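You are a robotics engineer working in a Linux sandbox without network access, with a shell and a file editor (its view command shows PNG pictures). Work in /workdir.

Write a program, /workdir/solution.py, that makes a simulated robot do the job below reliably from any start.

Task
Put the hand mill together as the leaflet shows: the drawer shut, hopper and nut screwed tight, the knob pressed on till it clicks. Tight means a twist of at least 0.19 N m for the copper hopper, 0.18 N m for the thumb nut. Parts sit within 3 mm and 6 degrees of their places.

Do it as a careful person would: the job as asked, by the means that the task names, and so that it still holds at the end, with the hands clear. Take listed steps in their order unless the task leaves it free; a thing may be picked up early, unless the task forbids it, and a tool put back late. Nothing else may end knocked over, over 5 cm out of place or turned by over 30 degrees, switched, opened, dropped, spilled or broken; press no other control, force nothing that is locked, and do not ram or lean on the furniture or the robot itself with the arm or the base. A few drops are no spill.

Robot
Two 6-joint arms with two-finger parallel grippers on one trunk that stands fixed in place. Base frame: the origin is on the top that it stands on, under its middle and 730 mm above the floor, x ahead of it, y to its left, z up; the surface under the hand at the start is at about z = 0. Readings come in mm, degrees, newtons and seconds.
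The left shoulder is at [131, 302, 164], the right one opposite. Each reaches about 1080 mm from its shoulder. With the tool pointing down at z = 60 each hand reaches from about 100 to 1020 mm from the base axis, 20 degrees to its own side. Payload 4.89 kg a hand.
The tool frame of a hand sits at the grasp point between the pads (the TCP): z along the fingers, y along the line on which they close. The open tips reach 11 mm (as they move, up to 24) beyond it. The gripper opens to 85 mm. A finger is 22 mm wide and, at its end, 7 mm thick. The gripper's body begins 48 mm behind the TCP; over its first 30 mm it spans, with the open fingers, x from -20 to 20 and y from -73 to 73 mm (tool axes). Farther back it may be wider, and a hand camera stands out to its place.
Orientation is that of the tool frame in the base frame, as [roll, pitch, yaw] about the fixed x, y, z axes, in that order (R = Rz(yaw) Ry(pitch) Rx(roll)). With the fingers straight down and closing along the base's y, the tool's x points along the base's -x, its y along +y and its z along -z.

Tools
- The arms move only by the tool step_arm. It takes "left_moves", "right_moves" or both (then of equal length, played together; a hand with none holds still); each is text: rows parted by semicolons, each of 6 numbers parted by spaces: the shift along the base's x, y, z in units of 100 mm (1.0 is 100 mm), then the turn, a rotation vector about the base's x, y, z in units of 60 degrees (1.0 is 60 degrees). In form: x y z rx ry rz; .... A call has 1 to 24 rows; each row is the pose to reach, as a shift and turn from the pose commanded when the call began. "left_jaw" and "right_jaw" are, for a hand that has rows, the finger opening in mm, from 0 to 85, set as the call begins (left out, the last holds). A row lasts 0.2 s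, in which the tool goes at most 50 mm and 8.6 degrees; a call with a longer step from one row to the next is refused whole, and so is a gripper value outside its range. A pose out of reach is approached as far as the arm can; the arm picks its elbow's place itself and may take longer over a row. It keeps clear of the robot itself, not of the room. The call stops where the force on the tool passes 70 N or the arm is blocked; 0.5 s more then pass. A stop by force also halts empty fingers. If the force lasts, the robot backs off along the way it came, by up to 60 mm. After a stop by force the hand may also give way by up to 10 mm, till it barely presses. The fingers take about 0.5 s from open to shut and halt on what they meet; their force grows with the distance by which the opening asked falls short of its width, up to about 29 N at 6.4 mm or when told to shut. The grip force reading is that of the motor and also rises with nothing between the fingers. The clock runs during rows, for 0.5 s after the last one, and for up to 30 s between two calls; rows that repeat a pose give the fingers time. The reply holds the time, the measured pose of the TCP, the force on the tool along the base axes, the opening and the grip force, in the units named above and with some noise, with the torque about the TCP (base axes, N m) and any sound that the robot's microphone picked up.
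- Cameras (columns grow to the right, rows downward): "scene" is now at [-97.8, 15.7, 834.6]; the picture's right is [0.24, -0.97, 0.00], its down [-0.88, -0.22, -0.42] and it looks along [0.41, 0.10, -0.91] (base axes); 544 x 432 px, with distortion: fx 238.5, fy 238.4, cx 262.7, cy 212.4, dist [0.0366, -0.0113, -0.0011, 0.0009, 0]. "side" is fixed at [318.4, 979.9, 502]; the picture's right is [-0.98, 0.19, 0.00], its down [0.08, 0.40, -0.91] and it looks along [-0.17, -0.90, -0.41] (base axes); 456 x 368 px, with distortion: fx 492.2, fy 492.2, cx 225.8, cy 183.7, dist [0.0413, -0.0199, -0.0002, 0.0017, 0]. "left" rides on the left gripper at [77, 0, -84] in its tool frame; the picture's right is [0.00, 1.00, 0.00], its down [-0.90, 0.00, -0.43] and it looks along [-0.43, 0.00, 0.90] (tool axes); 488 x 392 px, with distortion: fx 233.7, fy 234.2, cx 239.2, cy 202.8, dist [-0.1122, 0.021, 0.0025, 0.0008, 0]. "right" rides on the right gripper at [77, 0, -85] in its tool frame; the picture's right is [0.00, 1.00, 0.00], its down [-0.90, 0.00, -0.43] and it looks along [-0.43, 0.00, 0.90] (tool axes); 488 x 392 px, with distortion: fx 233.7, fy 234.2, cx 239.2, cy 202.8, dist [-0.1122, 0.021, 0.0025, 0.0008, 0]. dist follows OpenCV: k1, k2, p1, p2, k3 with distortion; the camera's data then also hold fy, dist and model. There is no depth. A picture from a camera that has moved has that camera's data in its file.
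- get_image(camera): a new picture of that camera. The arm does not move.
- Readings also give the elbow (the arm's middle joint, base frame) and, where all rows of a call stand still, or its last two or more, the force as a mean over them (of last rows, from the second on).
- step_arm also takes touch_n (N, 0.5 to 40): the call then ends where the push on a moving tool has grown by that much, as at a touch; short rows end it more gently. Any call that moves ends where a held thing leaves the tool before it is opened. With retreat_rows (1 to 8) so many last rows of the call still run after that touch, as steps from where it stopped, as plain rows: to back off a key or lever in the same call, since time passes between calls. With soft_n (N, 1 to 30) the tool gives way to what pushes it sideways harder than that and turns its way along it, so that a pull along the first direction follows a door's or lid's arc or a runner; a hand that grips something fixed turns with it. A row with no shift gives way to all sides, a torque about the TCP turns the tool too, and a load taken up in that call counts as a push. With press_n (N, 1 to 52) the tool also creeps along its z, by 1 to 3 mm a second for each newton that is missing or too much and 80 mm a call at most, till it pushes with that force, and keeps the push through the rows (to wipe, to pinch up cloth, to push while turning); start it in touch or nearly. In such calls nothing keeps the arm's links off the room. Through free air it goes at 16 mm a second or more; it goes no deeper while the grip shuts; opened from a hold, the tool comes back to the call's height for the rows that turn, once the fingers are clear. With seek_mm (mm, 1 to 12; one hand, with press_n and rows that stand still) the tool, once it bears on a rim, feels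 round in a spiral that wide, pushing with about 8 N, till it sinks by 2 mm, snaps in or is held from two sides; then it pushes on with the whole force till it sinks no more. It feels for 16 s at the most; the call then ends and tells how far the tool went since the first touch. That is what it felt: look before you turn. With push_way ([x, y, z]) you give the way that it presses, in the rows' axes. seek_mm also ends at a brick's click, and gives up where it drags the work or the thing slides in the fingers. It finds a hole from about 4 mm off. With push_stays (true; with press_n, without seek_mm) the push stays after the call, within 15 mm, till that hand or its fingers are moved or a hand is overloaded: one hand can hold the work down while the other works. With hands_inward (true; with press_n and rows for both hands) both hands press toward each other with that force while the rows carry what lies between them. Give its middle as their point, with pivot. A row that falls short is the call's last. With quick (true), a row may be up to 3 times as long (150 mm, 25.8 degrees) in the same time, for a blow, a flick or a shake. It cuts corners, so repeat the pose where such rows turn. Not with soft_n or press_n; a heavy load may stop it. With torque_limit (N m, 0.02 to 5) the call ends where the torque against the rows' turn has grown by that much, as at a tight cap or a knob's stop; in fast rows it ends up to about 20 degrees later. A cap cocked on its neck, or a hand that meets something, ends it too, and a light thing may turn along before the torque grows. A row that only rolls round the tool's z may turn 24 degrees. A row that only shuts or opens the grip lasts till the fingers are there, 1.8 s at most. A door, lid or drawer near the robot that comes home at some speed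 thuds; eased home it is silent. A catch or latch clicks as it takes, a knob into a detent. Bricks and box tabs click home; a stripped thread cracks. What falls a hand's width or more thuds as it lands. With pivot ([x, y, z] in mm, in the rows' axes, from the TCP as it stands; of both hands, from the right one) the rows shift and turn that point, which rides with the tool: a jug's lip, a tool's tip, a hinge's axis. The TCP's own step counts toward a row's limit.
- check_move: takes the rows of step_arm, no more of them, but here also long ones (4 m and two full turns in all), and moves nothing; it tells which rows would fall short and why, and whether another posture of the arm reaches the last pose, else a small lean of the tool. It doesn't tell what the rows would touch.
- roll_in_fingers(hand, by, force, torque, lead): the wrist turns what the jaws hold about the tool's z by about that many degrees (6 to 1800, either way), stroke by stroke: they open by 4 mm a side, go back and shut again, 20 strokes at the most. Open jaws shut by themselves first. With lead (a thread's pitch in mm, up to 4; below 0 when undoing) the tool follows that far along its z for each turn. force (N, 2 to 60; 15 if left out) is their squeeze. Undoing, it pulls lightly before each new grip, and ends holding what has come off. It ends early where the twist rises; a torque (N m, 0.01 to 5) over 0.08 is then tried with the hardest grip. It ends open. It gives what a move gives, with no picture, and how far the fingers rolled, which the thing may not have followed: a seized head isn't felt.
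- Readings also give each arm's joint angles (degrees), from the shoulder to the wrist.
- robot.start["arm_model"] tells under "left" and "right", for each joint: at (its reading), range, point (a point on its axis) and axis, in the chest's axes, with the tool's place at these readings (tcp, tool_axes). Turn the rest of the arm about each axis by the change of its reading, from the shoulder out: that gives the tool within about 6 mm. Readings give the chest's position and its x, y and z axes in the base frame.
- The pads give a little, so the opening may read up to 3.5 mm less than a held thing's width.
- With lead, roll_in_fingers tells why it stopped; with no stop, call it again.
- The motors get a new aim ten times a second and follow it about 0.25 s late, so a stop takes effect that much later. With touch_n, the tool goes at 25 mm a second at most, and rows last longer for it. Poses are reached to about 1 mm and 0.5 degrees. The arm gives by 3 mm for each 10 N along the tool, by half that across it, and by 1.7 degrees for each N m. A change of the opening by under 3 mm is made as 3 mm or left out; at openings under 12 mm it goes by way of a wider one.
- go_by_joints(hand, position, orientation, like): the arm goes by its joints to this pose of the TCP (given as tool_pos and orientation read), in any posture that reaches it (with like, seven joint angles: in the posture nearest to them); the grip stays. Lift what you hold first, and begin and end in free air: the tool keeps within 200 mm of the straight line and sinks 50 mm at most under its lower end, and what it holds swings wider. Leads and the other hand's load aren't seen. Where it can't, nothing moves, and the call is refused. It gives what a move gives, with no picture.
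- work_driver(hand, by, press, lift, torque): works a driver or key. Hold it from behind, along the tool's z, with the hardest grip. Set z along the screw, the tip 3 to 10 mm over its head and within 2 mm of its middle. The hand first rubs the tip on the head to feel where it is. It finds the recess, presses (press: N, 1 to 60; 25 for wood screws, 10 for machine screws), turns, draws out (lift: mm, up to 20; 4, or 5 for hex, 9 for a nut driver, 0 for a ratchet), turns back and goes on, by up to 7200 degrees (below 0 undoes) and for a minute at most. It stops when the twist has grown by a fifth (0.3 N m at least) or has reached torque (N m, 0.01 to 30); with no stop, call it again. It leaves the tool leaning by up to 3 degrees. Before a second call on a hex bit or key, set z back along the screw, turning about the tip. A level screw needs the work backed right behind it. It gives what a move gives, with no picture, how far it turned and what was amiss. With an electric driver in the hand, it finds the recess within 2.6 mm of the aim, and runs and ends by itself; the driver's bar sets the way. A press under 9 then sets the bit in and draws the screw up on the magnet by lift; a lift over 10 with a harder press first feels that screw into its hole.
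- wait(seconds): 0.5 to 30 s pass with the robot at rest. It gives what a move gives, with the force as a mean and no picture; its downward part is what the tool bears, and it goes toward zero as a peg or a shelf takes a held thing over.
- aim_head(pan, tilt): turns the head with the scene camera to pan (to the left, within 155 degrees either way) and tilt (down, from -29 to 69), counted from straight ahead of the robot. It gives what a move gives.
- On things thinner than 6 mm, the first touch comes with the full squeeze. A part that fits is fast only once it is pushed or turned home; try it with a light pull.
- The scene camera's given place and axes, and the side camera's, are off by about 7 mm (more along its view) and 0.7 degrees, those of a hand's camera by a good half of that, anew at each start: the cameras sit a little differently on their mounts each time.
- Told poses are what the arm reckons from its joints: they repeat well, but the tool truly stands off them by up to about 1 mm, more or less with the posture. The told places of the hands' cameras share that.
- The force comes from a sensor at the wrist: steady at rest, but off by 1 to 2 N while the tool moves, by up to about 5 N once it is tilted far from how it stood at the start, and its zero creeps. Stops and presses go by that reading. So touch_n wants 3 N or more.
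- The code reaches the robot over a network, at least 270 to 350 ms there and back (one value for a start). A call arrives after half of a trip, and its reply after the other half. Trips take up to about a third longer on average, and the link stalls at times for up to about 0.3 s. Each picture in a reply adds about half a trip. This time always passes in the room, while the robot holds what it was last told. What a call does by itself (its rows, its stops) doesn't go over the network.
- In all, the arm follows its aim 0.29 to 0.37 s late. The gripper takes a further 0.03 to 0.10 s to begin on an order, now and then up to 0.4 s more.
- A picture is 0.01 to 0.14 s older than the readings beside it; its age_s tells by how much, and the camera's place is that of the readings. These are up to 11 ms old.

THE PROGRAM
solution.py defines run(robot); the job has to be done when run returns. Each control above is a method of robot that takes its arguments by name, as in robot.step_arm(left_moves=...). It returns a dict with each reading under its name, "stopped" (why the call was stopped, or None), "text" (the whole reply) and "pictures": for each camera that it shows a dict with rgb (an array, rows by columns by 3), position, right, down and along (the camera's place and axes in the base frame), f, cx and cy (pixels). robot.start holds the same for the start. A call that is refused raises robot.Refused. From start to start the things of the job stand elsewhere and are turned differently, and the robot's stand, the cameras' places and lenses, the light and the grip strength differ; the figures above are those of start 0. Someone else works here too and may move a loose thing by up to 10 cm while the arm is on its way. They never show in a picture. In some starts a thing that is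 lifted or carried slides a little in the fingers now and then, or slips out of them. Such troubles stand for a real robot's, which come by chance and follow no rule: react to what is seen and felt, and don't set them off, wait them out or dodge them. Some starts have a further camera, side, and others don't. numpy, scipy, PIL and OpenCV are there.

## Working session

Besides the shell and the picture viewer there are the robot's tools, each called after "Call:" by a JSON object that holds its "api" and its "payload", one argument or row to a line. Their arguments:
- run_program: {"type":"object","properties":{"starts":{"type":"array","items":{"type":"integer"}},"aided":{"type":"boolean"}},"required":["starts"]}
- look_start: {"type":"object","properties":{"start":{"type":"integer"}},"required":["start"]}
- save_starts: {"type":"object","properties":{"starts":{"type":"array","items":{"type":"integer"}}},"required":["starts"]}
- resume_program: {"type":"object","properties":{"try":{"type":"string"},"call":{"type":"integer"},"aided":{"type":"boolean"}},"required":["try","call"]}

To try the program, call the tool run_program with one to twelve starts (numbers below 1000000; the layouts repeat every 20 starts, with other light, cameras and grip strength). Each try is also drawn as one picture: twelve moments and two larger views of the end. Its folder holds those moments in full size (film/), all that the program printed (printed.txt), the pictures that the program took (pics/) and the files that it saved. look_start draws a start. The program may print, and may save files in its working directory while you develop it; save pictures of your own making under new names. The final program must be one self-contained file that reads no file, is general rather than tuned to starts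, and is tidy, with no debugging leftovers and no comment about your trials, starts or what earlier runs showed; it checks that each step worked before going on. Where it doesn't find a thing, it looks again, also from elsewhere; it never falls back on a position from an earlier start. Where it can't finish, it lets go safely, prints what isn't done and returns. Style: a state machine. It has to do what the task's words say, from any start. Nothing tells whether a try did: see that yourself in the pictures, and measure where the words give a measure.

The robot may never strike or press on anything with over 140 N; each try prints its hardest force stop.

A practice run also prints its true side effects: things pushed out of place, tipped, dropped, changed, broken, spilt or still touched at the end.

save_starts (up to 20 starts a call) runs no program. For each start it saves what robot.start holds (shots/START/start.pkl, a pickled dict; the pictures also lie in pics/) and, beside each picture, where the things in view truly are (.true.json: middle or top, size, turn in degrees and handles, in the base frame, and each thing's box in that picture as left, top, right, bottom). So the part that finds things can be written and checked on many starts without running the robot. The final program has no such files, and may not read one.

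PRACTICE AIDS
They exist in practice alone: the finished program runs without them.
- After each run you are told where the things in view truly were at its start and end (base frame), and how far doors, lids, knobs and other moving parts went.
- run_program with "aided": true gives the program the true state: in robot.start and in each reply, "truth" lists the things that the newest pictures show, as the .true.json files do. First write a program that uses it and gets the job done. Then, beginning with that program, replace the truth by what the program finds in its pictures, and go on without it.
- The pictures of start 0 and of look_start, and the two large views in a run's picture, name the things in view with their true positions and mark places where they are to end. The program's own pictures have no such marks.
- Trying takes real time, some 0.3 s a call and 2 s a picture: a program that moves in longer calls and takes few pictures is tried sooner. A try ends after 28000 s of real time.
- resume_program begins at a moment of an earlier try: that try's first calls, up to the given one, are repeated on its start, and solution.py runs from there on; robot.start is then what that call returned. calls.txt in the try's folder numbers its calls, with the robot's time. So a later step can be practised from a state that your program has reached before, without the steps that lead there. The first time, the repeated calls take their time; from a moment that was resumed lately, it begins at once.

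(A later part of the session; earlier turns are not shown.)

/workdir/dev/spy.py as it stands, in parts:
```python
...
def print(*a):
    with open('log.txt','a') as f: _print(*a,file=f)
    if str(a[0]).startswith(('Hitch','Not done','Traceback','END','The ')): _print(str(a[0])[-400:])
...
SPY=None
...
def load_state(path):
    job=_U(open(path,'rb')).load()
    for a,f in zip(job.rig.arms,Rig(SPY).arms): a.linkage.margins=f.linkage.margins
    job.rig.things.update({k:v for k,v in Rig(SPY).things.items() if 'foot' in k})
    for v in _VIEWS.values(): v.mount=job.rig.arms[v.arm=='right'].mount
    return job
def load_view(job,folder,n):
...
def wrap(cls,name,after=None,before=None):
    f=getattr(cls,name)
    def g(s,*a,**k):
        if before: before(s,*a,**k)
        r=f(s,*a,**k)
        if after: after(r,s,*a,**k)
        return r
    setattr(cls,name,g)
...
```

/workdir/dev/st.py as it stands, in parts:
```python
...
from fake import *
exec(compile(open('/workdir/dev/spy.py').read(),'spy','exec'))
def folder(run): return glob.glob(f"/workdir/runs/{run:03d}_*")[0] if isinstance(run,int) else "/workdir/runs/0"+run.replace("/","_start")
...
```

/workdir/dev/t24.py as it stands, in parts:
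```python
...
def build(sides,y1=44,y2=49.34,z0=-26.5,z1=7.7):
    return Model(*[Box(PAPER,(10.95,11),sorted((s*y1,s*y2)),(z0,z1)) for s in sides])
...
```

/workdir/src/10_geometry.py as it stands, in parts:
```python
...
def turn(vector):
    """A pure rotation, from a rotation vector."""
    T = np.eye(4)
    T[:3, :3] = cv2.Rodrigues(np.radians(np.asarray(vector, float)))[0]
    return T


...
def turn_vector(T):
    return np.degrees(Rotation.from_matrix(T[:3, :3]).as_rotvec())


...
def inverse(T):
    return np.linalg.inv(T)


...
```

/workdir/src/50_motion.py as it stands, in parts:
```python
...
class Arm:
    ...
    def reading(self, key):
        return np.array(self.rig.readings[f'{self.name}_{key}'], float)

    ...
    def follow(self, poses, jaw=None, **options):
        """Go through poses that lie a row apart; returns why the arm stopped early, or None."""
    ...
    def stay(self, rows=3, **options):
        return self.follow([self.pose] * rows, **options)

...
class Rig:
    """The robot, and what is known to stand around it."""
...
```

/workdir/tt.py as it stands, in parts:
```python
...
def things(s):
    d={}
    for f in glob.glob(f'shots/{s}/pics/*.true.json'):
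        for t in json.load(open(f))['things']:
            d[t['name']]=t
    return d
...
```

```bash
cd /workdir/dev; export OMP_NUM_THREADS=1 OPENBLAS_NUM_THREADS=1; cat > probe.py <<'E'
def _probe(r,s,arm,lead,torque):
    if not r[1]: return
    arm.stay(3,jaw=0); arm.stay(3); T=arm.pose; t0=arm.reading('wrist_torque')[2]; row=[]
    for k in range(1,14):
        arm.follow([T@turn(Z*k*0.7)]*3); tq=t0-arm.reading('wrist_torque')[2]
        row.append('%.1f:%.3f'%(turn_vector(inverse(T)@arm.pose)[2],tq))
        if abs(tq)>0.215: break
    print('The probe',lead,' '.join(row))
wrap(Hands,'roll',_probe)
E
python3 - <<'E'
s=open('/workdir/dev/spy.py').read()
s=s.replace("    job.rig.things.update({k:v for k,v in Rig(SPY).things.items() if 'foot' in k})\n","    job.rig.things.update({k:v for k,v in Rig(SPY).things.items() if 'foot' in k})\n    job.rig.__dict__.setdefault('last_seen',{}); job.__dict__.setdefault('hitches',0)\n")
open('/workdir/dev/spy.py','w').write(s)
E
cat > /workdir/go <<'E'
#!/bin/bash
# go [RUN/START N [stop-expr]] : build with the spy, optionally resuming a saved state
cd /workdir; : > /tmp/res.py
if [ -n "$1" ] && [ "$1" != - ]; then echo "RESUME='/workdir/runs/0${1/\//_start}/state_$2.pkl'" > /tmp/res.py; cat /tmp/res.py; fi
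if [ -n "$3" ]; then echo "STOP=lambda job: $3" >> /tmp/res.py; fi
python3 dev/build.py dev/spy.py /tmp/res.py $EXTRA
E
cd /workdir; cat dev/build.py; cd dev; timeout 570 python3 dry.py start1 start14 start20 start21 start22 start23 start24 start25 2>&1 | cut -c1-330
```

```text
# build.py [extra files]: src/*.py (+ extras) -> solution.py
import glob,sys
parts=[open(f).read().strip('\n') for f in sorted(glob.glob('/workdir/src/*.py'))+sys.argv[1:]]
open('/workdir/solution.py','w').write('\n\n\n'.join(parts)+'\n')
{'drawer': [356, 948], 'spindle': [632], 'ring': [751], 'hopper': [759], 'lid': [395], 'collar': [400], 'crank': [696, 602, 36, 1392], 'nut': [400], 'knob': [400], 'brush': [717]} t9
start1 dra l 0>0|[r]|spi l -47>50|rin l 20>20|hop l 0>0|[r]|lid r 0>0|col r -33>10|dir 60|cra r 10>10|nut r 0>0|[l]|[r]|kno(aside) r 18>1|kno r -31>50|[r]|bru r 30>30
start14 dra l 0>0|[r]|spi(aside) r 43>43|spi l -37>60|rin l 20>20|hop l 0>0|[r]|lid r 0>0|col r -17>30|dir 60|cra(aside) r 0>0|cra l 10>10|nut(aside) r -13>40|nut r 0>0|[l]|[r]|kno r 0>0|[r]|bru r 20>20
start20 dra l 0>0|[l]|spi l 20>20|rin l 13>30|hop l 0>0|[l]|lid r 0>0|col r -9>30|dir 60|cra(aside) l 0>0|cra l 10>10|nut r 0>0|[l]|[l]|kno r -51>30|[l]|bru r 30>30
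start21 dra l 0>0|[r]|spi l -37>60|rin l 20>20|hop l 0>0|[r]|lid r 0>0|col r 54>10|dir 60|cra r 10>10|nut r 0>0|[l]|[r]|kno(aside) r 23>1|kno r -31>50|[r]|bru r 30>30
start22 col(aside) r 0>0|dra l 0>0|[r]|spi l -37>60|rin l 20>20|hop l 0>0|[r]|lid r 15>-10|col r 0>0|dir 60|cra r 0>0|nut r 0>0|[l]|[r]|kno(aside) r 7>1|kno r -25>60|[r]|bru r 30>30
start23 dra l 0>0|[l]|spi l 20>20|rin l 20>20|hop l 0>0|[l]|lid r 0>0|col r 6>-30|dir 60|cra r 10>10|nut r 0>0|[l]|[l]|kno r 0>0|[l]|bru r 30>30
start24 dra l 0>0|[l]|spi l 0>0|rin l 20>20|hop l 21>0|[l]|lid r 0>0|col r 0>0|dir 60|cra l 10>10|nut r 0>0|[l]|[l]|kno r -30>60|[r]|bru r 30>30
start25 dra l 0>0|[r]|spi(aside) l 23>7|spi l -37>60|rin l 20>20|hop l 0>0|[r]|lid r 0>0|col r 0>0|dir 60|cra r 10>10|nut(aside) l 60>-30|nut l -33>60|[l]|[r]|kno r 10>10|[r]|bru r 20>20
```

```bash
cd /workdir/dev; export OMP_NUM_THREADS=1 OPENBLAS_NUM_THREADS=1; timeout 570 python3 dry.py start26 start27 start28 start30 2>&1 | cut -c1-330
```

```text
{'drawer': [356, 948], 'spindle': [632], 'ring': [751], 'hopper': [759], 'lid': [395], 'collar': [400], 'crank': [696, 602, 36, 1392], 'nut': [400], 'knob': [400], 'brush': [717]} t10
start26 dra l 0>0|[l]|spi l 0>0|rin l 20>20|hop l 0>0|[l]|lid r 0>0|col r 0>0|dir 60|cra r 0>0|nut(aside) r -33>60|nut r -30>60|[l]|[l]|kno r 0>0|[r]|bru r 30>30
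start27 kno(aside) l 0>0|dra l 0>0|[l]|spi l 30>30|rin l 20>20|hop l 0>0|[l]|lid r 0>0|col r 53>10|dir 60|cra r 0>0|nut r 30>30|[l]|[l]|kno r 0>0|[r]|bru r 30>30
start28 lid(aside) r 0>0|nut(aside) r 0>0|dra l 0>0|[r]|spi l 0>0|rin l 20>20|hop l 0>0|[l]|lid r 0>0|col r -17>30|dir 60|cra l 10>10|nut r 0>0|[l]|[l]|kno r 10>10|[l]|bru r 30>30
start30 dra l 0>0|[l]|spi l 0>0|rin l 20>20|hop l 0>0|[r]|lid r 0>0|col r -14>40|dir 60|cra r 0>0|nut r 10>10|[l]|[r]|kno r -33>50|[r]|bru r 30>30
```

```bash
cd /workdir; EXTRA=dev/probe.py ./go; tail -12 solution.py
```

```text
def _probe(r,s,arm,lead,torque):
    if not r[1]: return
    arm.stay(3,jaw=0); arm.stay(3); T=arm.pose; t0=arm.reading('wrist_torque')[2]; row=[]
    for k in range(1,14):
        arm.follow([T@turn(Z*k*0.7)]*3); tq=t0-arm.reading('wrist_torque')[2]
        row.append('%.1f:%.3f'%(turn_vector(inverse(T)@arm.pose)[2],tq))
        if abs(tq)>0.215: break
    print('The probe',lead,' '.join(row))
wrap(Hands,'roll',_probe)
```

Call:
{"api": "run_program", "payload": {
  "starts": [13,14,16,17,18,39,33,34,36,37,38,31],
  "aided": true
}}

```text
start 13: the program ran to its end; ended at 1295 s after 516 calls; force stops 0; side effects: none; picture: runs/047_start13/film.png
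truly, at the start (base frame, mm): hand mill stand middle [300.0, -50.0, 50.0], turned -90.0 degrees; spice drawer middle [252.0, 100.0, 30.0], turned -90.0 degrees; cone spindle middle [418.0, 337.0, 10.0], turned 11.0 degrees; grinding ring middle [323.0, 230.0, 24.0], turned 140.0 degrees; hopper lid middle [376.0, -225.0, 21.0], turned -65.0 degrees; setting collar middle [299.0, -309.0, 17.0], turned 59.0 degrees; mill crank middle [416.0, -106.0, 23.0], turned -96.0 degrees; mill brush middle [240.0, -318.0, 51.0], turned -90.0 degrees; copper hopper middle [400.0, 113.0, 42.0], turned -5.0 degrees; thumb nut middle [156.0, -372.0, 9.0], turned -140.0 degrees; crank knob middle [422.0, -352.0, 28.0], turned -154.0 degrees; lunch jar leaflet middle [577.0, 170.0, 133.0], turned -90.0 degrees; hand mill leaflet middle [581.0, -312.0, 133.0], turned -91.0 degrees
truly, at the end (base frame, mm): hand mill stand middle [300.0, -50.0, 50.0], turned -90.0 degrees; spice drawer middle [297.0, -49.0, 42.0], turned -90.0 degrees; cone spindle middle [315.0, -49.0, 129.0], turned 175.0 degrees; grinding ring middle [315.0, -49.0, 92.0], turned -27.0 degrees; hopper lid middle [315.0, -50.0, 143.0], turned -22.0 degrees; setting collar middle [315.0, -49.0, 158.0], turned -63.0 degrees; mill crank middle [315.0, -87.0, 174.0], turned -90.0 degrees; mill brush middle [285.0, -116.0, 63.0], turned -132.0 degrees; copper hopper middle [315.0, -50.0, 110.0], turned -20.0 degrees; thumb nut middle [315.0, -49.0, 181.0], turned -31.0 degrees; crank knob middle [315.0, -127.0, 189.0], turned -51.0 degrees; hand mill leaflet middle [581.0, -312.0, 133.0], turned -91.0 degrees; lunch jar leaflet middle [577.0, 170.0, 133.0], turned -90.0 degrees
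The probe
Hitch: the nut could not be lifted: out of reach
The probe
END #516 t 1295 cpu 82

start 14: the program ran to its end; ended at 1587 s after 610 calls; force stops 0; side effects: none; picture: runs/047_start14/film.png
truly, at the start (base frame, mm): hand mill stand middle [250.0, -50.0, 50.0], turned -90.0 degrees; spice drawer middle [200.0, 123.0, 30.0], turned 126.0 degrees; cone spindle middle [44.0, -67.0, 10.0], turned 88.0 degrees; grinding ring middle [326.0, 186.0, 24.0], turned -45.0 degrees; hopper lid middle [262.0, -264.0, 21.0], turned -4.0 degrees; setting collar middle [268.0, -365.0, 14.0], turned -167.0 degrees; mill crank middle [397.0, -197.0, 11.0], turned -88.0 degrees; mill brush middle [190.0, -318.0, 51.0], turned -90.0 degrees; copper hopper middle [316.0, 103.0, 42.0], turned -180.0 degrees; thumb nut middle [111.0, -180.0, 15.0], turned 29.0 degrees; crank knob middle [379.0, -310.0, 28.0], turned 37.0 degrees; lunch jar leaflet middle [527.0, 170.0, 133.0], turned -90.0 degrees; hand mill leaflet middle [522.0, -296.0, 133.0], turned -92.0 degrees; blue board middle [250.0, -50.0, 6.0], turned -90.0 degrees
truly, at the end (base frame, mm): hand mill stand middle [250.0, -50.0, 50.0], turned -90.0 degrees; spice drawer middle [247.0, -51.0, 42.0], turned -90.0 degrees; cone spindle middle [265.0, -49.0, 129.0], turned -91.0 degrees; grinding ring middle [265.0, -50.0, 92.0], turned -160.0 degrees; hopper lid middle [265.0, -49.0, 143.0], turned 31.0 degrees; setting collar middle [265.0, -49.0, 158.0], turned 37.0 degrees; mill crank middle [265.0, -87.0, 174.0], turned -89.0 degrees; mill brush middle [234.0, -116.0, 63.0], turned 116.0 degrees; copper hopper middle [265.0, -50.0, 110.0], turned 175.0 degrees; thumb nut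 middle [265.0, -49.0, 181.0], turned -134.0 degrees; crank knob middle [266.0, -127.0, 189.0], turned 84.0 degrees; hand mill leaflet middle [522.0, -296.0, 133.0], turned -92.0 degrees; lunch jar leaflet middle [527.0, 170.0, 133.0], turned -90.0 degrees
Hitch: the spindle slipped out of the fingers
The probe
Hitch: the crank slipped out of the fingers
Hitch: the right arm was stopped on its way: stopped in row 3 (right hand): the held thing left the tool; the commanded pose is now the measured one
The probe
Hitch: the fingers did not close on the knob
END #610 t 1587 cpu 113

start 16: the program ran to its end; ended at 1289 s after 508 calls; force stops 0; side effects: none; picture: runs/047_start16/film.png
truly, at the start (base frame, mm): hand mill stand middle [314.0, 83.0, 50.0], turned -96.0 degrees; spice drawer middle [354.0, 278.0, 30.0], turned 179.0 degrees; cone spindle middle [152.0, 316.0, 10.0], turned 87.0 degrees; grinding ring middle [264.0, 403.0, 24.0], turned 121.0 degrees; hopper lid middle [436.0, -79.0, 21.0], turned 84.0 degrees; setting collar middle [336.0, -192.0, 17.0], turned -4.0 degrees; mill crank middle [338.0, -83.0, 23.0], turned -92.0 degrees; mill brush middle [279.0, -175.0, 51.0], turned -92.0 degrees; copper hopper middle [450.0, 223.0, 42.0], turned -157.0 degrees; thumb nut middle [246.0, -52.0, 21.0], turned 123.0 degrees; crank knob middle [187.0, -124.0, 13.0], turned -87.0 degrees; lunch jar leaflet middle [627.0, 320.0, 133.0], turned -90.0 degrees; hand mill leaflet middle [620.0, -136.0, 133.0], turned -90.0 degrees; blue board middle [351.0, 90.0, 6.0], turned -92.0 degrees
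truly, at the end (base frame, mm): hand mill stand middle [314.0, 84.0, 50.0], turned -96.0 degrees; spice drawer middle [311.0, 85.0, 42.0], turned -96.0 degrees; cone spindle middle [329.0, 83.0, 129.0], turned -102.0 degrees; grinding ring middle [329.0, 83.0, 92.0], turned 76.0 degrees; hopper lid middle [329.0, 83.0, 143.0], turned 109.0 degrees; setting collar middle [329.0, 83.0, 158.0], turned -140.0 degrees; mill crank middle [325.0, 45.0, 174.0], turned -97.0 degrees; mill brush middle [292.0, 20.0, 63.0], turned 130.0 degrees; copper hopper middle [329.0, 82.0, 110.0], turned -178.0 degrees; thumb nut middle [329.0, 83.0, 181.0], turned -64.0 degrees; crank knob middle [320.0, 6.0, 189.0], turned -6.0 degrees; lunch jar leaflet middle [627.0, 320.0, 133.0], turned -90.0 degrees; hand mill leaflet middle [620.0, -136.0, 133.0], turned -90.0 degrees
The probe
The probe
END #508 t 1289 cpu 99

start 17: the program ran to its end; ended at 1243 s after 499 calls; force stops 0; side effects: none; picture: runs/047_start17/film.png
truly, at the start (base frame, mm): hand mill stand middle [389.0, -30.0, 50.0], turned -7.0 degrees; spice drawer middle [303.0, 139.0, 30.0], turned -92.0 degrees; cone spindle middle [220.0, -69.0, 67.0], turned 8.0 degrees; grinding ring middle [242.0, 20.0, 24.0], turned 27.0 degrees; hopper lid middle [415.0, -165.0, 21.0], turned -92.0 degrees; setting collar middle [324.0, -295.0, 17.0], turned 100.0 degrees; mill crank middle [334.0, -185.0, 23.0], turned -92.0 degrees; mill brush middle [275.0, -278.0, 51.0], turned -92.0 degrees; copper hopper middle [404.0, 112.0, 42.0], turned -4.0 degrees; thumb nut middle [462.0, -248.0, 21.0], turned 95.0 degrees; crank knob middle [263.0, -234.0, 28.0], turned 9.0 degrees; lunch jar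 leaflet middle [627.0, 220.0, 133.0], turned -90.0 degrees; hand mill leaflet middle [607.0, -224.0, 133.0], turned -89.0 degrees; blue board middle [346.0, -13.0, 6.0], turned -92.0 degrees
truly, at the end (base frame, mm): hand mill stand middle [388.0, -30.0, 50.0], turned -7.0 degrees; spice drawer middle [388.0, -33.0, 42.0], turned -7.0 degrees; cone spindle middle [389.0, -15.0, 129.0], turned -13.0 degrees; grinding ring middle [390.0, -15.0, 92.0], turned 71.0 degrees; hopper lid middle [390.0, -15.0, 143.0], turned -88.0 degrees; setting collar middle [389.0, -15.0, 158.0], turned 119.0 degrees; mill crank middle [427.0, -20.0, 174.0], turned -8.0 degrees; mill brush middle [451.0, -53.0, 63.0], turned -122.0 degrees; copper hopper middle [390.0, -15.0, 110.0], turned -2.0 degrees; thumb nut middle [389.0, -15.0, 181.0], turned 34.0 degrees; crank knob middle [467.0, -26.0, 189.0], turned 36.0 degrees; hand mill leaflet middle [607.0, -224.0, 133.0], turned -89.0 degrees; lunch jar leaflet middle [627.0, 220.0, 133.0], turned -90.0 degrees
The probe
The probe
END #499 t 1243 cpu 67

start 18: the program ran to its end; ended at 1349 s after 521 calls; force stops 0; side effects: none; picture: runs/047_start18/film.png
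truly, at the start (base frame, mm): hand mill stand middle [300.0, -100.0, 50.0], turned -90.0 degrees; spice drawer middle [252.0, 50.0, 30.0], turned -90.0 degrees; cone spindle middle [399.0, 208.0, 67.0], turned -70.0 degrees; grinding ring middle [272.0, 174.0, 24.0], turned -80.0 degrees; hopper lid middle [437.0, -303.0, 19.0], turned -79.0 degrees; setting collar middle [438.0, -374.0, 13.0], turned 30.0 degrees; mill crank middle [295.0, -273.0, 23.0], turned -90.0 degrees; mill brush middle [240.0, -368.0, 51.0], turned -90.0 degrees; copper hopper middle [389.0, 107.0, 42.0], turned 177.0 degrees; thumb nut middle [159.0, -338.0, 15.0], turned -101.0 degrees; crank knob middle [187.0, -260.0, 28.0], turned 65.0 degrees; lunch jar leaflet middle [577.0, 120.0, 133.0], turned -90.0 degrees; hand mill leaflet middle [578.0, -336.0, 133.0], turned -90.0 degrees; blue board middle [300.0, -100.0, 6.0], turned -90.0 degrees
truly, at the end (base frame, mm): hand mill stand middle [299.0, -100.0, 50.0], turned -90.0 degrees; spice drawer middle [296.0, -101.0, 42.0], turned -90.0 degrees; cone spindle middle [314.0, -100.0, 129.0], turned 86.0 degrees; grinding ring middle [314.0, -100.0, 92.0], turned -96.0 degrees; hopper lid middle [314.0, -100.0, 143.0], turned -35.0 degrees; setting collar middle [315.0, -99.0, 158.0], turned 43.0 degrees; mill crank middle [315.0, -138.0, 174.0], turned -89.0 degrees; mill brush middle [283.0, -166.0, 63.0], turned 149.0 degrees; copper hopper middle [314.0, -100.0, 110.0], turned 163.0 degrees; thumb nut middle [314.0, -100.0, 181.0], turned 80.0 degrees; crank knob middle [316.0, -178.0, 188.0], turned 123.0 degrees; hand mill leaflet middle [578.0, -336.0, 133.0], turned -90.0 degrees; lunch jar leaflet middle [577.0, 120.0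, 133.0], turned -90.0 degrees
The probe
The probe
END #521 t 1349 cpu 86

start 39: the program ran to its end; ended at 1526 s after 612 calls; force stops 0; side effects: none; picture: runs/047_start39/film.png
truly, at the start (base frame, mm): hand mill stand middle [395.0, 3.0, 50.0], turned -177.0 degrees; spice drawer middle [302.0, 150.0, 30.0], turned -90.0 degrees; cone spindle middle [223.0, -94.0, 67.0], turned -28.0 degrees; grinding ring middle [347.0, 244.0, 24.0], turned 119.0 degrees; hopper lid middle [425.0, -150.0, 21.0], turned -90.0 degrees; setting collar middle [471.0, -235.0, 17.0], turned -175.0 degrees; mill crank middle [308.0, -161.0, 23.0], turned 99.0 degrees; mill brush middle [290.0, -268.0, 51.0], turned -90.0 degrees; copper hopper middle [458.0, 146.0, 42.0], turned -26.0 degrees; thumb nut middle [243.0, -150.0, 21.0], turned -169.0 degrees; crank knob middle [247.0, -229.0, 28.0], turned -163.0 degrees; hand mill leaflet middle [614.0, -237.0, 133.0], turned -89.0 degrees; lunch jar leaflet middle [627.0, 220.0, 133.0], turned -90.0 degrees; blue board middle [350.0, 0.0, 6.0], turned -90.0 degrees
truly, at the end (base frame, mm): hand mill stand middle [394.0, 3.0, 50.0], turned -177.0 degrees; spice drawer middle [394.0, 6.0, 42.0], turned -177.0 degrees; cone spindle middle [396.0, -12.0, 129.0], turned 87.0 degrees; grinding ring middle [395.0, -12.0, 92.0], turned -81.0 degrees; hopper lid middle [395.0, -12.0, 143.0], turned -67.0 degrees; setting collar middle [396.0, -11.0, 158.0], turned -41.0 degrees; mill crank middle [358.0, -13.0, 174.0], turned -178.0 degrees; mill brush middle [328.0, 14.0, 63.0], turned 80.0 degrees; copper hopper middle [395.0, -12.0, 110.0], turned -32.0 degrees; thumb nut middle [396.0, -12.0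, 181.0], turned -32.0 degrees; crank knob middle [318.0, -15.0, 189.0], turned -164.0 degrees; hand mill leaflet middle [614.0, -237.0, 133.0], turned -89.0 degrees; lunch jar leaflet middle [627.0, 220.0, 133.0], turned -90.0 degrees
Hitch: the hopper slipped out of the fingers
Hitch: the left hand met something: stopped in row 18 (left hand): the force on the tool changed by as much as was asked; the commanded pose now lies on the row's line, as far along as the tool got
The probe
Hitch: the nut slipped out of the fingers
Hitch: the nut slipped out of the fingers
The probe
Hitch: the knob is not to be seen in the mill
Hitch: the knob is not to be seen in the mill
END #612 t 1526 cpu 78

start 33: the program ran to its end; ended at 1239 s after 499 calls; force stops 0; side effects: none; picture: runs/047_start33/film.png
truly, at the start (base frame, mm): hand mill stand middle [300.0, -50.0, 50.0], turned -90.0 degrees; spice drawer middle [252.0, 100.0, 30.0], turned -90.0 degrees; cone spindle middle [418.0, 337.0, 10.0], turned 11.0 degrees; grinding ring middle [323.0, 230.0, 24.0], turned 140.0 degrees; hopper lid middle [376.0, -225.0, 21.0], turned -65.0 degrees; setting collar middle [299.0, -309.0, 17.0], turned 59.0 degrees; mill crank middle [416.0, -106.0, 23.0], turned -96.0 degrees; mill brush middle [240.0, -318.0, 51.0], turned -90.0 degrees; copper hopper middle [400.0, 113.0, 42.0], turned -5.0 degrees; thumb nut middle [156.0, -372.0, 9.0], turned -140.0 degrees; crank knob middle [422.0, -352.0, 28.0], turned -154.0 degrees; lunch jar leaflet middle [577.0, 170.0, 133.0], turned -90.0 degrees; hand mill leaflet middle [581.0, -312.0, 133.0], turned -91.0 degrees; blue board middle [300.0, -50.0, 6.0], turned -90.0 degrees
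truly, at the end (base frame, mm): hand mill stand middle [300.0, -50.0, 50.0], turned -90.0 degrees; spice drawer middle [297.0, -49.0, 42.0], turned -90.0 degrees; cone spindle middle [315.0, -49.0, 129.0], turned 176.0 degrees; grinding ring middle [315.0, -50.0, 92.0], turned 108.0 degrees; hopper lid middle [315.0, -50.0, 143.0], turned -29.0 degrees; setting collar middle [315.0, -49.0, 158.0], turned -68.0 degrees; mill crank middle [316.0, -87.0, 174.0], turned -89.0 degrees; mill brush middle [285.0, -116.0, 63.0], turned -124.0 degrees; copper hopper middle [315.0, -50.0, 110.0], turned -26.0 degrees; thumb nut middle [315.0, -49.0, 181.0], turned 21.0 degrees; crank knob middle [317.0, -127.0, 189.0], turned -52.0 degrees; hand mill leaflet middle [581.0, -312.0, 133.0], turned -91.0 degrees; lunch jar leaflet middle [577.0, 170.0, 133.0], turned -90.0 degrees
The probe
Hitch: the nut could not be lifted: out of reach
The probe
END #499 t 1239 cpu 79

start 34: the program ran to its end; ended at 1512 s after 607 calls; force stops 0; side effects: none; picture: runs/047_start34/film.png
truly, at the start (base frame, mm): hand mill stand middle [250.0, -50.0, 50.0], turned -90.0 degrees; spice drawer middle [200.0, 123.0, 30.0], turned 126.0 degrees; cone spindle middle [44.0, -67.0, 10.0], turned 88.0 degrees; grinding ring middle [326.0, 186.0, 24.0], turned -45.0 degrees; hopper lid middle [262.0, -264.0, 21.0], turned -4.0 degrees; setting collar middle [268.0, -365.0, 14.0], turned -167.0 degrees; mill crank middle [397.0, -197.0, 11.0], turned -88.0 degrees; mill brush middle [190.0, -318.0, 51.0], turned -90.0 degrees; copper hopper middle [316.0, 103.0, 42.0], turned -180.0 degrees; thumb nut middle [110.0, -180.0, 15.0], turned 29.0 degrees; crank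 knob middle [379.0, -310.0, 28.0], turned 37.0 degrees; hand mill leaflet middle [522.0, -296.0, 133.0], turned -92.0 degrees; lunch jar leaflet middle [527.0, 170.0, 133.0], turned -90.0 degrees; blue board middle [250.0, -50.0, 6.0], turned -90.0 degrees
truly, at the end (base frame, mm): hand mill stand middle [250.0, -50.0, 50.0], turned -90.0 degrees; spice drawer middle [247.0, -50.0, 42.0], turned -90.0 degrees; cone spindle middle [265.0, -50.0, 129.0], turned 175.0 degrees; grinding ring middle [265.0, -51.0, 92.0], turned -105.0 degrees; hopper lid middle [265.0, -50.0, 143.0], turned 42.0 degrees; setting collar middle [265.0, -49.0, 158.0], turned -82.0 degrees; mill crank middle [265.0, -88.0, 174.0], turned -90.0 degrees; mill brush middle [235.0, -116.0, 63.0], turned -122.0 degrees; copper hopper middle [265.0, -51.0, 110.0], turned 170.0 degrees; thumb nut middle [265.0, -50.0, 181.0], turned -123.0 degrees; crank knob middle [265.0, -128.0, 189.0], turned 129.0 degrees; hand mill leaflet middle [522.0, -296.0, 133.0], turned -92.0 degrees; lunch jar leaflet middle [527.0, 170.0, 133.0], turned -90.0 degrees
The probe
Hitch: the right hand met something: stopped in row 7 (right hand): the arm was blocked (upper arm on something outside); the commanded pose is now the measured one
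The probe
END #607 t 1512 cpu 114

start 36: the program ran to its end; ended at 1260 s after 502 calls; force stops 0; side effects: none; picture: runs/047_start36/film.png
truly, at the start (base frame, mm): hand mill stand middle [314.0, 83.0, 50.0], turned -96.0 degrees; spice drawer middle [354.0, 278.0, 30.0], turned 179.0 degrees; cone spindle middle [152.0, 316.0, 10.0], turned 87.0 degrees; grinding ring middle [264.0, 403.0, 24.0], turned 121.0 degrees; hopper lid middle [436.0, -79.0, 21.0], turned 84.0 degrees; setting collar middle [336.0, -192.0, 17.0], turned -4.0 degrees; mill crank middle [338.0, -83.0, 23.0], turned -92.0 degrees; mill brush middle [279.0, -175.0, 51.0], turned -92.0 degrees; copper hopper middle [450.0, 223.0, 42.0], turned -157.0 degrees; thumb nut middle [246.0, -52.0, 21.0], turned 123.0 degrees; crank knob middle [187.0, -124.0, 13.0], turned -87.0 degrees; hand mill leaflet middle [620.0, -136.0, 133.0], turned -90.0 degrees; lunch jar leaflet middle [627.0, 320.0, 133.0], turned -90.0 degrees; blue board middle [351.0, 90.0, 6.0], turned -92.0 degrees
truly, at the end (base frame, mm): hand mill stand middle [314.0, 84.0, 50.0], turned -96.0 degrees; spice drawer middle [311.0, 84.0, 42.0], turned -96.0 degrees; cone spindle middle [329.0, 83.0, 129.0], turned -12.0 degrees; grinding ring middle [330.0, 82.0, 92.0], turned 66.0 degrees; hopper lid middle [329.0, 82.0, 143.0], turned 136.0 degrees; setting collar middle [329.0, 83.0, 158.0], turned -47.0 degrees; mill crank middle [325.0, 45.0, 174.0], turned -97.0 degrees; mill brush middle [292.0, 20.0, 63.0], turned 133.0 degrees; copper hopper middle [329.0, 82.0, 110.0], turned -178.0 degrees; thumb nut middle [329.0, 83.0, 181.0], turned -54.0 degrees; crank knob middle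 [320.0, 5.0, 189.0], turned -3.0 degrees; lunch jar leaflet middle [627.0, 320.0, 133.0], turned -90.0 degrees; hand mill leaflet middle [620.0, -136.0, 133.0], turned -90.0 degrees
The probe
The probe
END #502 t 1260 cpu 94

start 37: the program ran to its end; ended at 1411 s after 561 calls; force stops 0; side effects: none; picture: runs/047_start37/film.png
truly, at the start (base frame, mm): hand mill stand middle [389.0, -30.0, 50.0], turned -7.0 degrees; spice drawer middle [303.0, 139.0, 30.0], turned -92.0 degrees; cone spindle middle [220.0, -69.0, 67.0], turned 8.0 degrees; grinding ring middle [242.0, 20.0, 24.0], turned 27.0 degrees; hopper lid middle [415.0, -165.0, 21.0], turned -92.0 degrees; setting collar middle [324.0, -295.0, 17.0], turned 100.0 degrees; mill crank middle [334.0, -185.0, 23.0], turned -92.0 degrees; mill brush middle [275.0, -278.0, 51.0], turned -92.0 degrees; copper hopper middle [404.0, 112.0, 42.0], turned -4.0 degrees; thumb nut middle [462.0, -248.0, 21.0], turned 95.0 degrees; crank knob middle [263.0, -234.0, 28.0], turned 9.0 degrees; hand mill leaflet middle [607.0, -224.0, 133.0], turned -89.0 degrees; lunch jar leaflet middle [627.0, 220.0, 133.0], turned -90.0 degrees; blue board middle [346.0, -13.0, 6.0], turned -92.0 degrees
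truly, at the end (base frame, mm): hand mill stand middle [388.0, -30.0, 50.0], turned -7.0 degrees; spice drawer middle [389.0, -33.0, 42.0], turned -7.0 degrees; cone spindle middle [390.0, -15.0, 129.0], turned 3.0 degrees; grinding ring middle [390.0, -15.0, 92.0], turned 50.0 degrees; hopper lid middle [390.0, -16.0, 143.0], turned -68.0 degrees; setting collar middle [390.0, -15.0, 159.0], turned 142.0 degrees; mill crank middle [295.0, 250.0, 23.0], turned 0.0 degrees; mill brush middle [275.0, -278.0, 51.0], turned -92.0 degrees; copper hopper middle [390.0, -15.0, 110.0], turned -8.0 degrees; thumb nut middle [462.0, -248.0, 21.0], turned 95.0 degrees; crank knob middle [263.0, -234.0, 28.0], turned 9.0 degrees; hand mill leaflet middle [607.0, -224.0, 133.0], turned -89.0 degrees; lunch jar leaflet middle [627.0, 220.0, 133.0], turned -90.0 degrees
Hitch: the crank slipped out of the fingers
The probe
Hitch: the crank slipped out of the fingers
Hitch: the crank slipped out of the fingers
Hitch: the crank slipped out of the fingers
Not done: put the crank in
Not done: put the nut in
Not done: screw the nut tight on the held crank
Not done: turn the crank to its place
Not done: put the knob in
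Not done: press the knob on till it clicks
Not done: put the brush in
Not done: look the mill over
END #561 t 1411 cpu 229

start 38: the program ran to its end; ended at 1331 s after 558 calls; force stops 0; side effects: none; picture: runs/047_start38/film.png
truly, at the start (base frame, mm): hand mill stand middle [300.0, -100.0, 50.0], turned -90.0 degrees; spice drawer middle [252.0, 50.0, 30.0], turned -90.0 degrees; cone spindle middle [399.0, 208.0, 67.0], turned -70.0 degrees; grinding ring middle [272.0, 174.0, 24.0], turned -80.0 degrees; hopper lid middle [437.0, -303.0, 19.0], turned -79.0 degrees; setting collar middle [438.0, -374.0, 13.0], turned 30.0 degrees; mill crank middle [295.0, -273.0, 23.0], turned -90.0 degrees; mill brush middle [240.0, -368.0, 51.0], turned -90.0 degrees; copper hopper middle [389.0, 107.0, 42.0], turned 177.0 degrees; thumb nut middle [159.0, -338.0, 15.0], turned -101.0 degrees; crank knob middle [187.0, -260.0, 28.0], turned 65.0 degrees; lunch jar leaflet middle [577.0, 120.0, 133.0], turned -90.0 degrees; hand mill leaflet middle [578.0, -336.0, 133.0], turned -90.0 degrees; blue board middle [300.0, -100.0, 6.0], turned -90.0 degrees
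truly, at the end (base frame, mm): hand mill stand middle [300.0, -100.0, 50.0], turned -90.0 degrees; spice drawer middle [297.0, -99.0, 42.0], turned -90.0 degrees; cone spindle middle [315.0, -99.0, 129.0], turned 86.0 degrees; grinding ring middle [315.0, -100.0, 92.0], turned -107.0 degrees; hopper lid middle [315.0, -99.0, 143.0], turned -38.0 degrees; setting collar middle [315.0, -99.0, 158.0], turned -104.0 degrees; mill crank middle [316.0, -137.0, 174.0], turned -89.0 degrees; mill brush middle [285.0, -166.0, 63.0], turned -118.0 degrees; copper hopper middle [315.0, -100.0, 110.0], turned 168.0 degrees; thumb nut middle [315.0, -99.0, 181.0], turned 105.0 degrees; crank knob middle [316.0, -177.0, 188.0], turned 125.0 degrees; hand mill leaflet middle [578.0, -336.0, 133.0], turned -90.0 degrees; lunch jar leaflet middle [577.0, 120.0, 133.0], turned -90.0 degrees
The probe
The probe
END #558 t 1331 cpu 98

start 31: the program ran to its end; ended at 1230 s after 485 calls; force stops 0; side effects: none; picture: runs/047_start31/film.png
truly, at the start (base frame, mm): hand mill stand middle [393.0, 100.0, 50.0], turned -90.0 degrees; spice drawer middle [302.0, 250.0, 30.0], turned -90.0 degrees; cone spindle middle [353.0, 362.0, 67.0], turned 93.0 degrees; grinding ring middle [434.0, 345.0, 24.0], turned -94.0 degrees; hopper lid middle [471.0, -74.0, 21.0], turned 176.0 degrees; setting collar middle [407.0, -189.0, 17.0], turned 81.0 degrees; mill crank middle [336.0, -59.0, 23.0], turned 141.0 degrees; mill brush middle [290.0, -168.0, 51.0], turned -90.0 degrees; copper hopper middle [467.0, 236.0, 42.0], turned 157.0 degrees; thumb nut middle [243.0, -206.0, 21.0], turned 172.0 degrees; crank knob middle [512.0, -147.0, 13.0], turned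 131.0 degrees; hand mill leaflet middle [628.0, -142.0, 133.0], turned -90.0 degrees; lunch jar leaflet middle [627.0, 320.0, 133.0], turned -90.0 degrees; blue board middle [350.0, 100.0, 6.0], turned -90.0 degrees
truly, at the end (base frame, mm): hand mill stand middle [393.0, 101.0, 50.0], turned -90.0 degrees; spice drawer middle [390.0, 101.0, 42.0], turned -90.0 degrees; cone spindle middle [408.0, 101.0, 129.0], turned -94.0 degrees; grinding ring middle [407.0, 101.0, 92.0], turned -129.0 degrees; hopper lid middle [408.0, 101.0, 143.0], turned -161.0 degrees; setting collar middle [408.0, 101.0, 158.0], turned -35.0 degrees; mill crank middle [408.0, 63.0, 174.0], turned -89.0 degrees; mill brush middle [377.0, 34.0, 63.0], turned 133.0 degrees; copper hopper middle [408.0, 101.0, 110.0], turned 144.0 degrees; thumb nut middle [408.0, 101.0, 181.0], turned -66.0 degrees; crank knob middle [409.0, 23.0, 189.0], turned 42.0 degrees; lunch jar leaflet middle [627.0, 320.0, 133.0], turned -90.0 degrees; hand mill leaflet middle [628.0, -142.0, 133.0], turned -90.0 degrees
The probe
The probe
END #485 t 1229 cpu 73
```

```bash
cd /workdir; grep -h "The probe" runs/047_start{13,14,16,17,18,39}/log.txt | cut -c1-200; echo; grep -n "TAKE crank" -m1 runs/047_start37/log.txt; awk '/TAKE crank/{f=1} f' runs/047_start37/log.txt | grep -v "jaw': 0.0.*: None" | cut -c1-170 | head -150
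```

```text
The probe 2 0.1:-0.280
The probe 1 1.0:-0.010 1.0:-0.010 2.5:-0.010 2.5:0.000 3.4:-0.180 4.0:-0.250
The probe 2 0.0:-0.260
The probe 1 1.1:-0.010 1.1:-0.010 2.1:-0.010 2.8:-0.180 3.0:-0.200 4.3:-0.330
The probe 2 0.6:-0.260
The probe 1 1.0:0.000 1.0:0.010 2.2:-0.170 2.4:-0.230
The probe 2 0.1:-0.270
The probe 1 0.4:0.010 1.5:-0.010 1.9:-0.010 2.9:-0.020 3.4:-0.020 4.1:-0.190 4.6:-0.270
The probe 2 -0.0:-0.270
The probe 1 0.5:-0.010 1.5:-0.030 2.0:-0.020 3.0:-0.020 3.4:-0.090 4.0:-0.230
The probe 2 0.1:-0.240
The probe 1 0.5:-0.010 1.5:-0.010 2.0:0.010 3.0:-0.020 3.4:-0.010 3.9:-0.120 4.4:-0.260

166:[TAKE crank] #289 t 673 cpu 42
[TAKE crank] #289 t 673 cpu 42
    plan ('crank', 'left', 'lean', 0, 'open', 44, 'aside')
    #296 note crank [295.2, 250.2, 22.5] err [0.2, -0.8, -0.5] tilt 0/0 yaw 0.2 sc 0.39 0.66 0.66
[TAKE crank] #296 t 701 cpu 57
    plan ('crank', 'left', 'lean', 0, 'open', 44, 'aside')
    #299 refit crank True err [0.3, -0.7, -0.5] tilt 0/0 yaw 0.2 sc 0.78
    #303 take True gap 22.0
[SET crank] #303 t 734 cpu 66
    #309 load crank moved [0.3, 0.3] err [0.1, -0.3, -0.1] tilt 1/0 yaw -0.1 sc 0.75 0.75 0.75
    bring spin None lean 0 gap 22.0
      #311 step_arm left {'touch_n': 4} at [333.5, 249.7, 37.5] F [0.7, 0.2, 0.4]: stopped in row 7 (left hand): the force on the tool changed by as much | 
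    #311 feel short 0.1
    #311 note crank [295.4, 249.7, 22.8]
[TAKE crank] #313 t 752 cpu 66
    plan ('crank', 'left', 'lean', 0, 'open', 27.2, 'aside')
    #315 refit crank True err [0.2, -0.4, -0.2] tilt 0/0 yaw -0.1 sc 0.69
    #321 take True gap 5.9
[SET crank] #321 t 775 cpu 73
    #327 load crank moved [0.1, 0.1] err [0.3, 0.2, -0.5] tilt 0/0 yaw -0.1 sc 0.67 0.55 0.65
    bring spin None lean 0 gap 5.9
      #329 step_arm left {'touch_n': 4} at [275.6, 215.4, 46.9] F [0.9, 0.3, 0.6]: stopped in row 7 (left hand): the force on the tool changed by as much | 
    #329 feel short -0.1
    #329 note crank [295.8, 250.0, 22.4]
[TAKE crank] #331 t 792 cpu 73
    plan ('crank', 'left', 'lean', 0, 'open', 44, 'aside')
    #333 refit crank True err [-0.6, -0.0, -0.6] tilt 0/0 yaw 0.2 sc 0.66
    #339 take True gap 22.0
[SET crank] #339 t 818 cpu 83
    #346 load crank moved [0.2, 0.3] err [-0.6, -0.2, -0.1] tilt 0/0 yaw -0.1 sc 0.68 0.71 0.46
    bring spin None lean 0 gap 22.0
      #348 step_arm left {'touch_n': 4} at [314.9, 217.8, 37.1] F [0.8, 0.0, 1.1]: stopped in row 7 (left hand): the force on the tool changed by as much | 
    #348 feel short -0.2
    #348 note crank [295.9, 250.7, 22.5]
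[TAKE crank] #350 t 842 cpu 83
    plan ('crank', 'left', 'lean', 0, 'open', 44, 'aside')
    #352 refit crank True err [-0.2, -0.4, -0.5] tilt 0/0 yaw -0.1 sc 0.60
    #358 take True gap 22.0
[SET crank] #358 t 864 cpu 92
    #364 load crank moved [0.2, 0.3] err [-0.1, 0.7, -0.3] tilt 0/0 yaw 0.3 sc 0.75 0.78 0.78
    bring spin None lean 0 gap 22.0
      #366 step_arm left {'touch_n': 4} at [295.7, 212.3, 37.0] F [0.9, 0.5, 1.2]: stopped in row 7 (left hand): the force on the tool changed by as much | 
    #366 feel short -0.3
    #366 note crank [295.8, 250.2, 22.1]
[TAKE crank] #368 t 880 cpu 92
    plan ('crank', 'left', 'lean', -10, 'open', 44, 'aside')
    #370 refit crank True err [-0.3, 0.0, -0.9] tilt 0/0 yaw -0.3 sc 0.72
    #376 take True gap 22.0
[SET crank] #376 t 903 cpu 101
    #382 load crank moved [0.2, 0.2] err [-0.6, -0.7, -0.3] tilt 1/0 yaw 0.7 sc 0.66 0.62 0.62
    bring spin None lean -10 gap 22.0
      #384 step_arm left {'touch_n': 4} at [312.7, 219.5, 39.8] F [0.6, -0.1, 0.7]: stopped in row 7 (left hand): the force on the tool changed by as much | 
    #384 feel short 0.6
    #384 note crank [295.2, 249.5, 23.3]
[TAKE crank] #386 t 919 cpu 102
    plan ('crank', 'left', 'lean', 0, 'open', 27.2, 'aside')
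    #393 note crank [295.2, 249.4, 22.5] err [0.2, -0.6, -0.5] tilt 0/0 yaw -0.1 sc 0.42 0.63 0.63
[TAKE crank] #393 t 949 cpu 119
    plan ('crank', 'left', 'lean', 0, 'open', 44, 'aside')
    #395 refit crank True err [0.2, -0.6, -0.5] tilt 0/0 yaw -0.1 sc 0.59
    #401 take True gap 22.0
[SET crank] #401 t 980 cpu 128
      #402 step_arm left {} at [305.2, 227.1, 95.1] F [0.6, 0.5, 0.4]: stopped in row 5 (left hand): the held thing left the tool; the comman | stopped in row 5 (left han
Hitch: the crank slipped out of the fingers
[RECOVER crank] #402 t 982 cpu 129
[FIND crank] #402 t 982 cpu 129
    search {'crank': 0.58}
    #409 note crank [297.9, 258.7, 22.5] err [0.9, -0.3, -0.5] tilt 0/0 yaw -0.5 sc 0.58 0.35 0.32
[TAKE crank] #409 t 1000 cpu 130
    plan ('crank', 'left', 'lean', 0, 'open', 44, 'aside')
    #411 refit crank True err [0.5, -0.4, -0.5] tilt 0/0 yaw -0.6 sc 0.69
    #417 take True gap 22.0
[SET crank] #417 t 1025 cpu 140
    #423 load crank moved [0.3, 0.2] err [-0.3, 0.6, 0.6] tilt 0/0 yaw 0.6 sc 0.26 0.41 0.73
    bring spin None lean 0 gap 22.0
      #425 step_arm left {'touch_n': 4} at [257.9, 250.3, 38.3] F [0.8, 0.4, 0.9]: stopped in row 7 (left hand): the force on the tool changed by as much | 
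    #425 feel short 0.9
    #425 note crank [295.7, 250.4, 23.6]
[TAKE crank] #427 t 1044 cpu 140
    plan ('crank', 'left', 'lean', 0, 'open', 44, 'aside')
    #433 note crank [295.8, 250.2, 22.5] err [-0.2, -0.8, -0.5] tilt 0/0 yaw -0.3 sc 0.21 0.71 0.71
[TAKE crank] #433 t 1077 cpu 164
    plan ('crank', 'left', 'lean', 0, 'open', 44, 'aside')
    #437 refit crank True err [-0.3, -1.0, -0.5] tilt 0/0 yaw -0.4 sc 0.71
      #443 step_arm left {} at [257.3, 250.5, 95.1] F [0.3, 0.5, -0.6]: stopped in row 6 (left hand): the held thing left the tool; the comman | stopped in row 6 (left ha
Hitch: the crank slipped out of the fingers
[RECOVER crank] #443 t 1116 cpu 172
[FIND crank] #443 t 1116 cpu 172
    search {'crank': 0.63}
    #449 note crank [288.4, 245.5, 22.5] err [0.4, -0.5, -0.5] tilt 0/0 yaw 0.0 sc 0.63 0.63 0.62
[TAKE crank] #449 t 1129 cpu 174
    plan ('crank', 'left', 'lean', 0, 'open', 44, 'aside')
    #452 refit crank True err [0.2, -0.3, -0.5] tilt 0/0 yaw -0.0 sc 0.74
    #458 take True gap 22.0
[SET crank] #458 t 1161 cpu 182
      #459 step_arm left {} at [297.9, 222.2, 90.8] F [0.0, 0.9, -0.2]: stopped in row 13 (left hand): the held thing left the tool; the comma | stopped in row 13 (left h
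Hitch: the crank slipped out of the fingers
[RECOVER crank] #459 t 1164 cpu 182
[FIND crank] #459 t 1164 cpu 182
    search {'crank': 0.59}
    #465 note crank [297.0, 264.2, 22.5] err [0.0, 0.2, -0.5] tilt 0/0 yaw 0.0 sc 0.59 0.38 0.38
[TAKE crank] #465 t 1177 cpu 184
    plan ('crank', 'left', 'lean', 0, 'open', 44, 'aside')
    #467 refit crank True err [0.0, 0.1, -0.5] tilt 0/0 yaw -0.0 sc 0.73
    #473 take True gap 22.0
[SET crank] #473 t 1202 cpu 193
    #480 load crank moved [0.1, 0.1] err [0.0, -0.3, -0.3] tilt 0/0 yaw 0.0 sc 0.68 0.63 0.79
    bring spin None lean 0 gap 22.0
      #482 step_arm left {'touch_n': 4} at [295.6, 287.7, 37.4] F [0.3, 0.5, 1.0]: stopped in row 7 (left hand): the force on the tool changed by as much | 
    #482 feel short 0.1
    #482 note crank [295.5, 249.9, 22.6]
[TAKE crank] #484 t 1223 cpu 193
    plan ('crank', 'left', 'lean', 0, 'open', 44, 'aside')
    #487 refit crank True err [0.2, 0.4, -0.4] tilt 0/0 yaw -0.0 sc 0.76
    #491 take True gap 22.0
[SET crank] #491 t 1249 cpu 202
    #498 load crank moved [0.4, 0.5] err [-0.5, -0.0, 0.0] tilt 0/0 yaw -0.1 sc 0.75 0.75 0.74
    bring spin None lean 0 gap 22.0
      #500 step_arm left {'touch_n': 4} at [313.9, 216.8, 37.5] F [-0.1, 0.3, 0.2]: stopped in row 7 (left hand): the force on the tool changed by as much | 
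    #500 feel short 0.1
    #500 note crank [295.1, 249.8, 22.6]
[TAKE crank] #502 t 1271 cpu 202
    plan ('crank', 'left', 'lean', 0, 'open', 44, 'aside')
    #505 refit crank True err [0.1, -0.1, -0.4] tilt 0/0 yaw -0.2 sc 0.61
    #511 take True gap 22.0
[SET crank] #511 t 1299 cpu 211
    #517 load crank moved [0.1, 0.1] err [-0.3, 0.2, 0.0] tilt 0/0 yaw -0.0 sc 0.51 0.74 0.77
    bring spin None lean 0 gap 22.0
      #519 step_arm left {'touch_n': 4} at [295.1, 212.1, 37.1] F [0.5, 0.4, 0.8]: stopped in row 7 (left hand): the force on the tool changed by as much | 
    #519 feel short -0.2
    #519 note crank [295.1, 250.1, 22.5]
[TAKE crank] #521 t 1316 cpu 211
    plan ('crank', 'left', 'lean', 0, 'open', 44, 'aside')
    #524 refit crank True err [0.4, -0.1, -0.5] tilt 0/0 yaw -0.4 sc 0.80
    #530 take True gap 22.0
[SET crank] #530 t 1344 cpu 219
    #536 load crank moved [0.1, 0.2] err [-0.4, -0.9, 0.5] tilt 0/1 yaw 0.1 sc 0.79 0.77 0.78
    bring spin None lean 0 gap 22.0
      #538 step_arm left {'touch_n': 4} at [295.2, 212.7, 36.9] F [-0.1, 0.3, 1.6]: stopped in row 8 (left hand): the force on the tool changed by as much | 
    #538 feel short -0.4
    #538 note crank [295.4, 250.7, 22.5]
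[TAKE crank] #540 t 1360 cpu 220
    plan ('crank', 'left', 'lean', -1, 'open', 35.8, 'aside')
    #543 refit crank True err [0.3, 0.2, -0.5] tilt 1/0 yaw -0.4 sc 0.69
    #549 take True gap 13.9
[SET crank] #549 t 1388 cpu 229
    #555 load crank moved [0.2, 0.3] err [0.1, -0.2, -0.8] tilt 0/0 yaw -0.1 sc 0.72 0.70 0.71
    bring spin None lean 0 gap 13.9
      #557 step_arm left {'touch_n': 4} at [290.7, 250.0, 37.0] F [-0.4, 0.3, 1.2]: stopped in row 8 (left hand): the force on the tool changed by as much | 
    #557 feel short -0.5
    #557 note crank [295.8, 250.0, 22.0]
```

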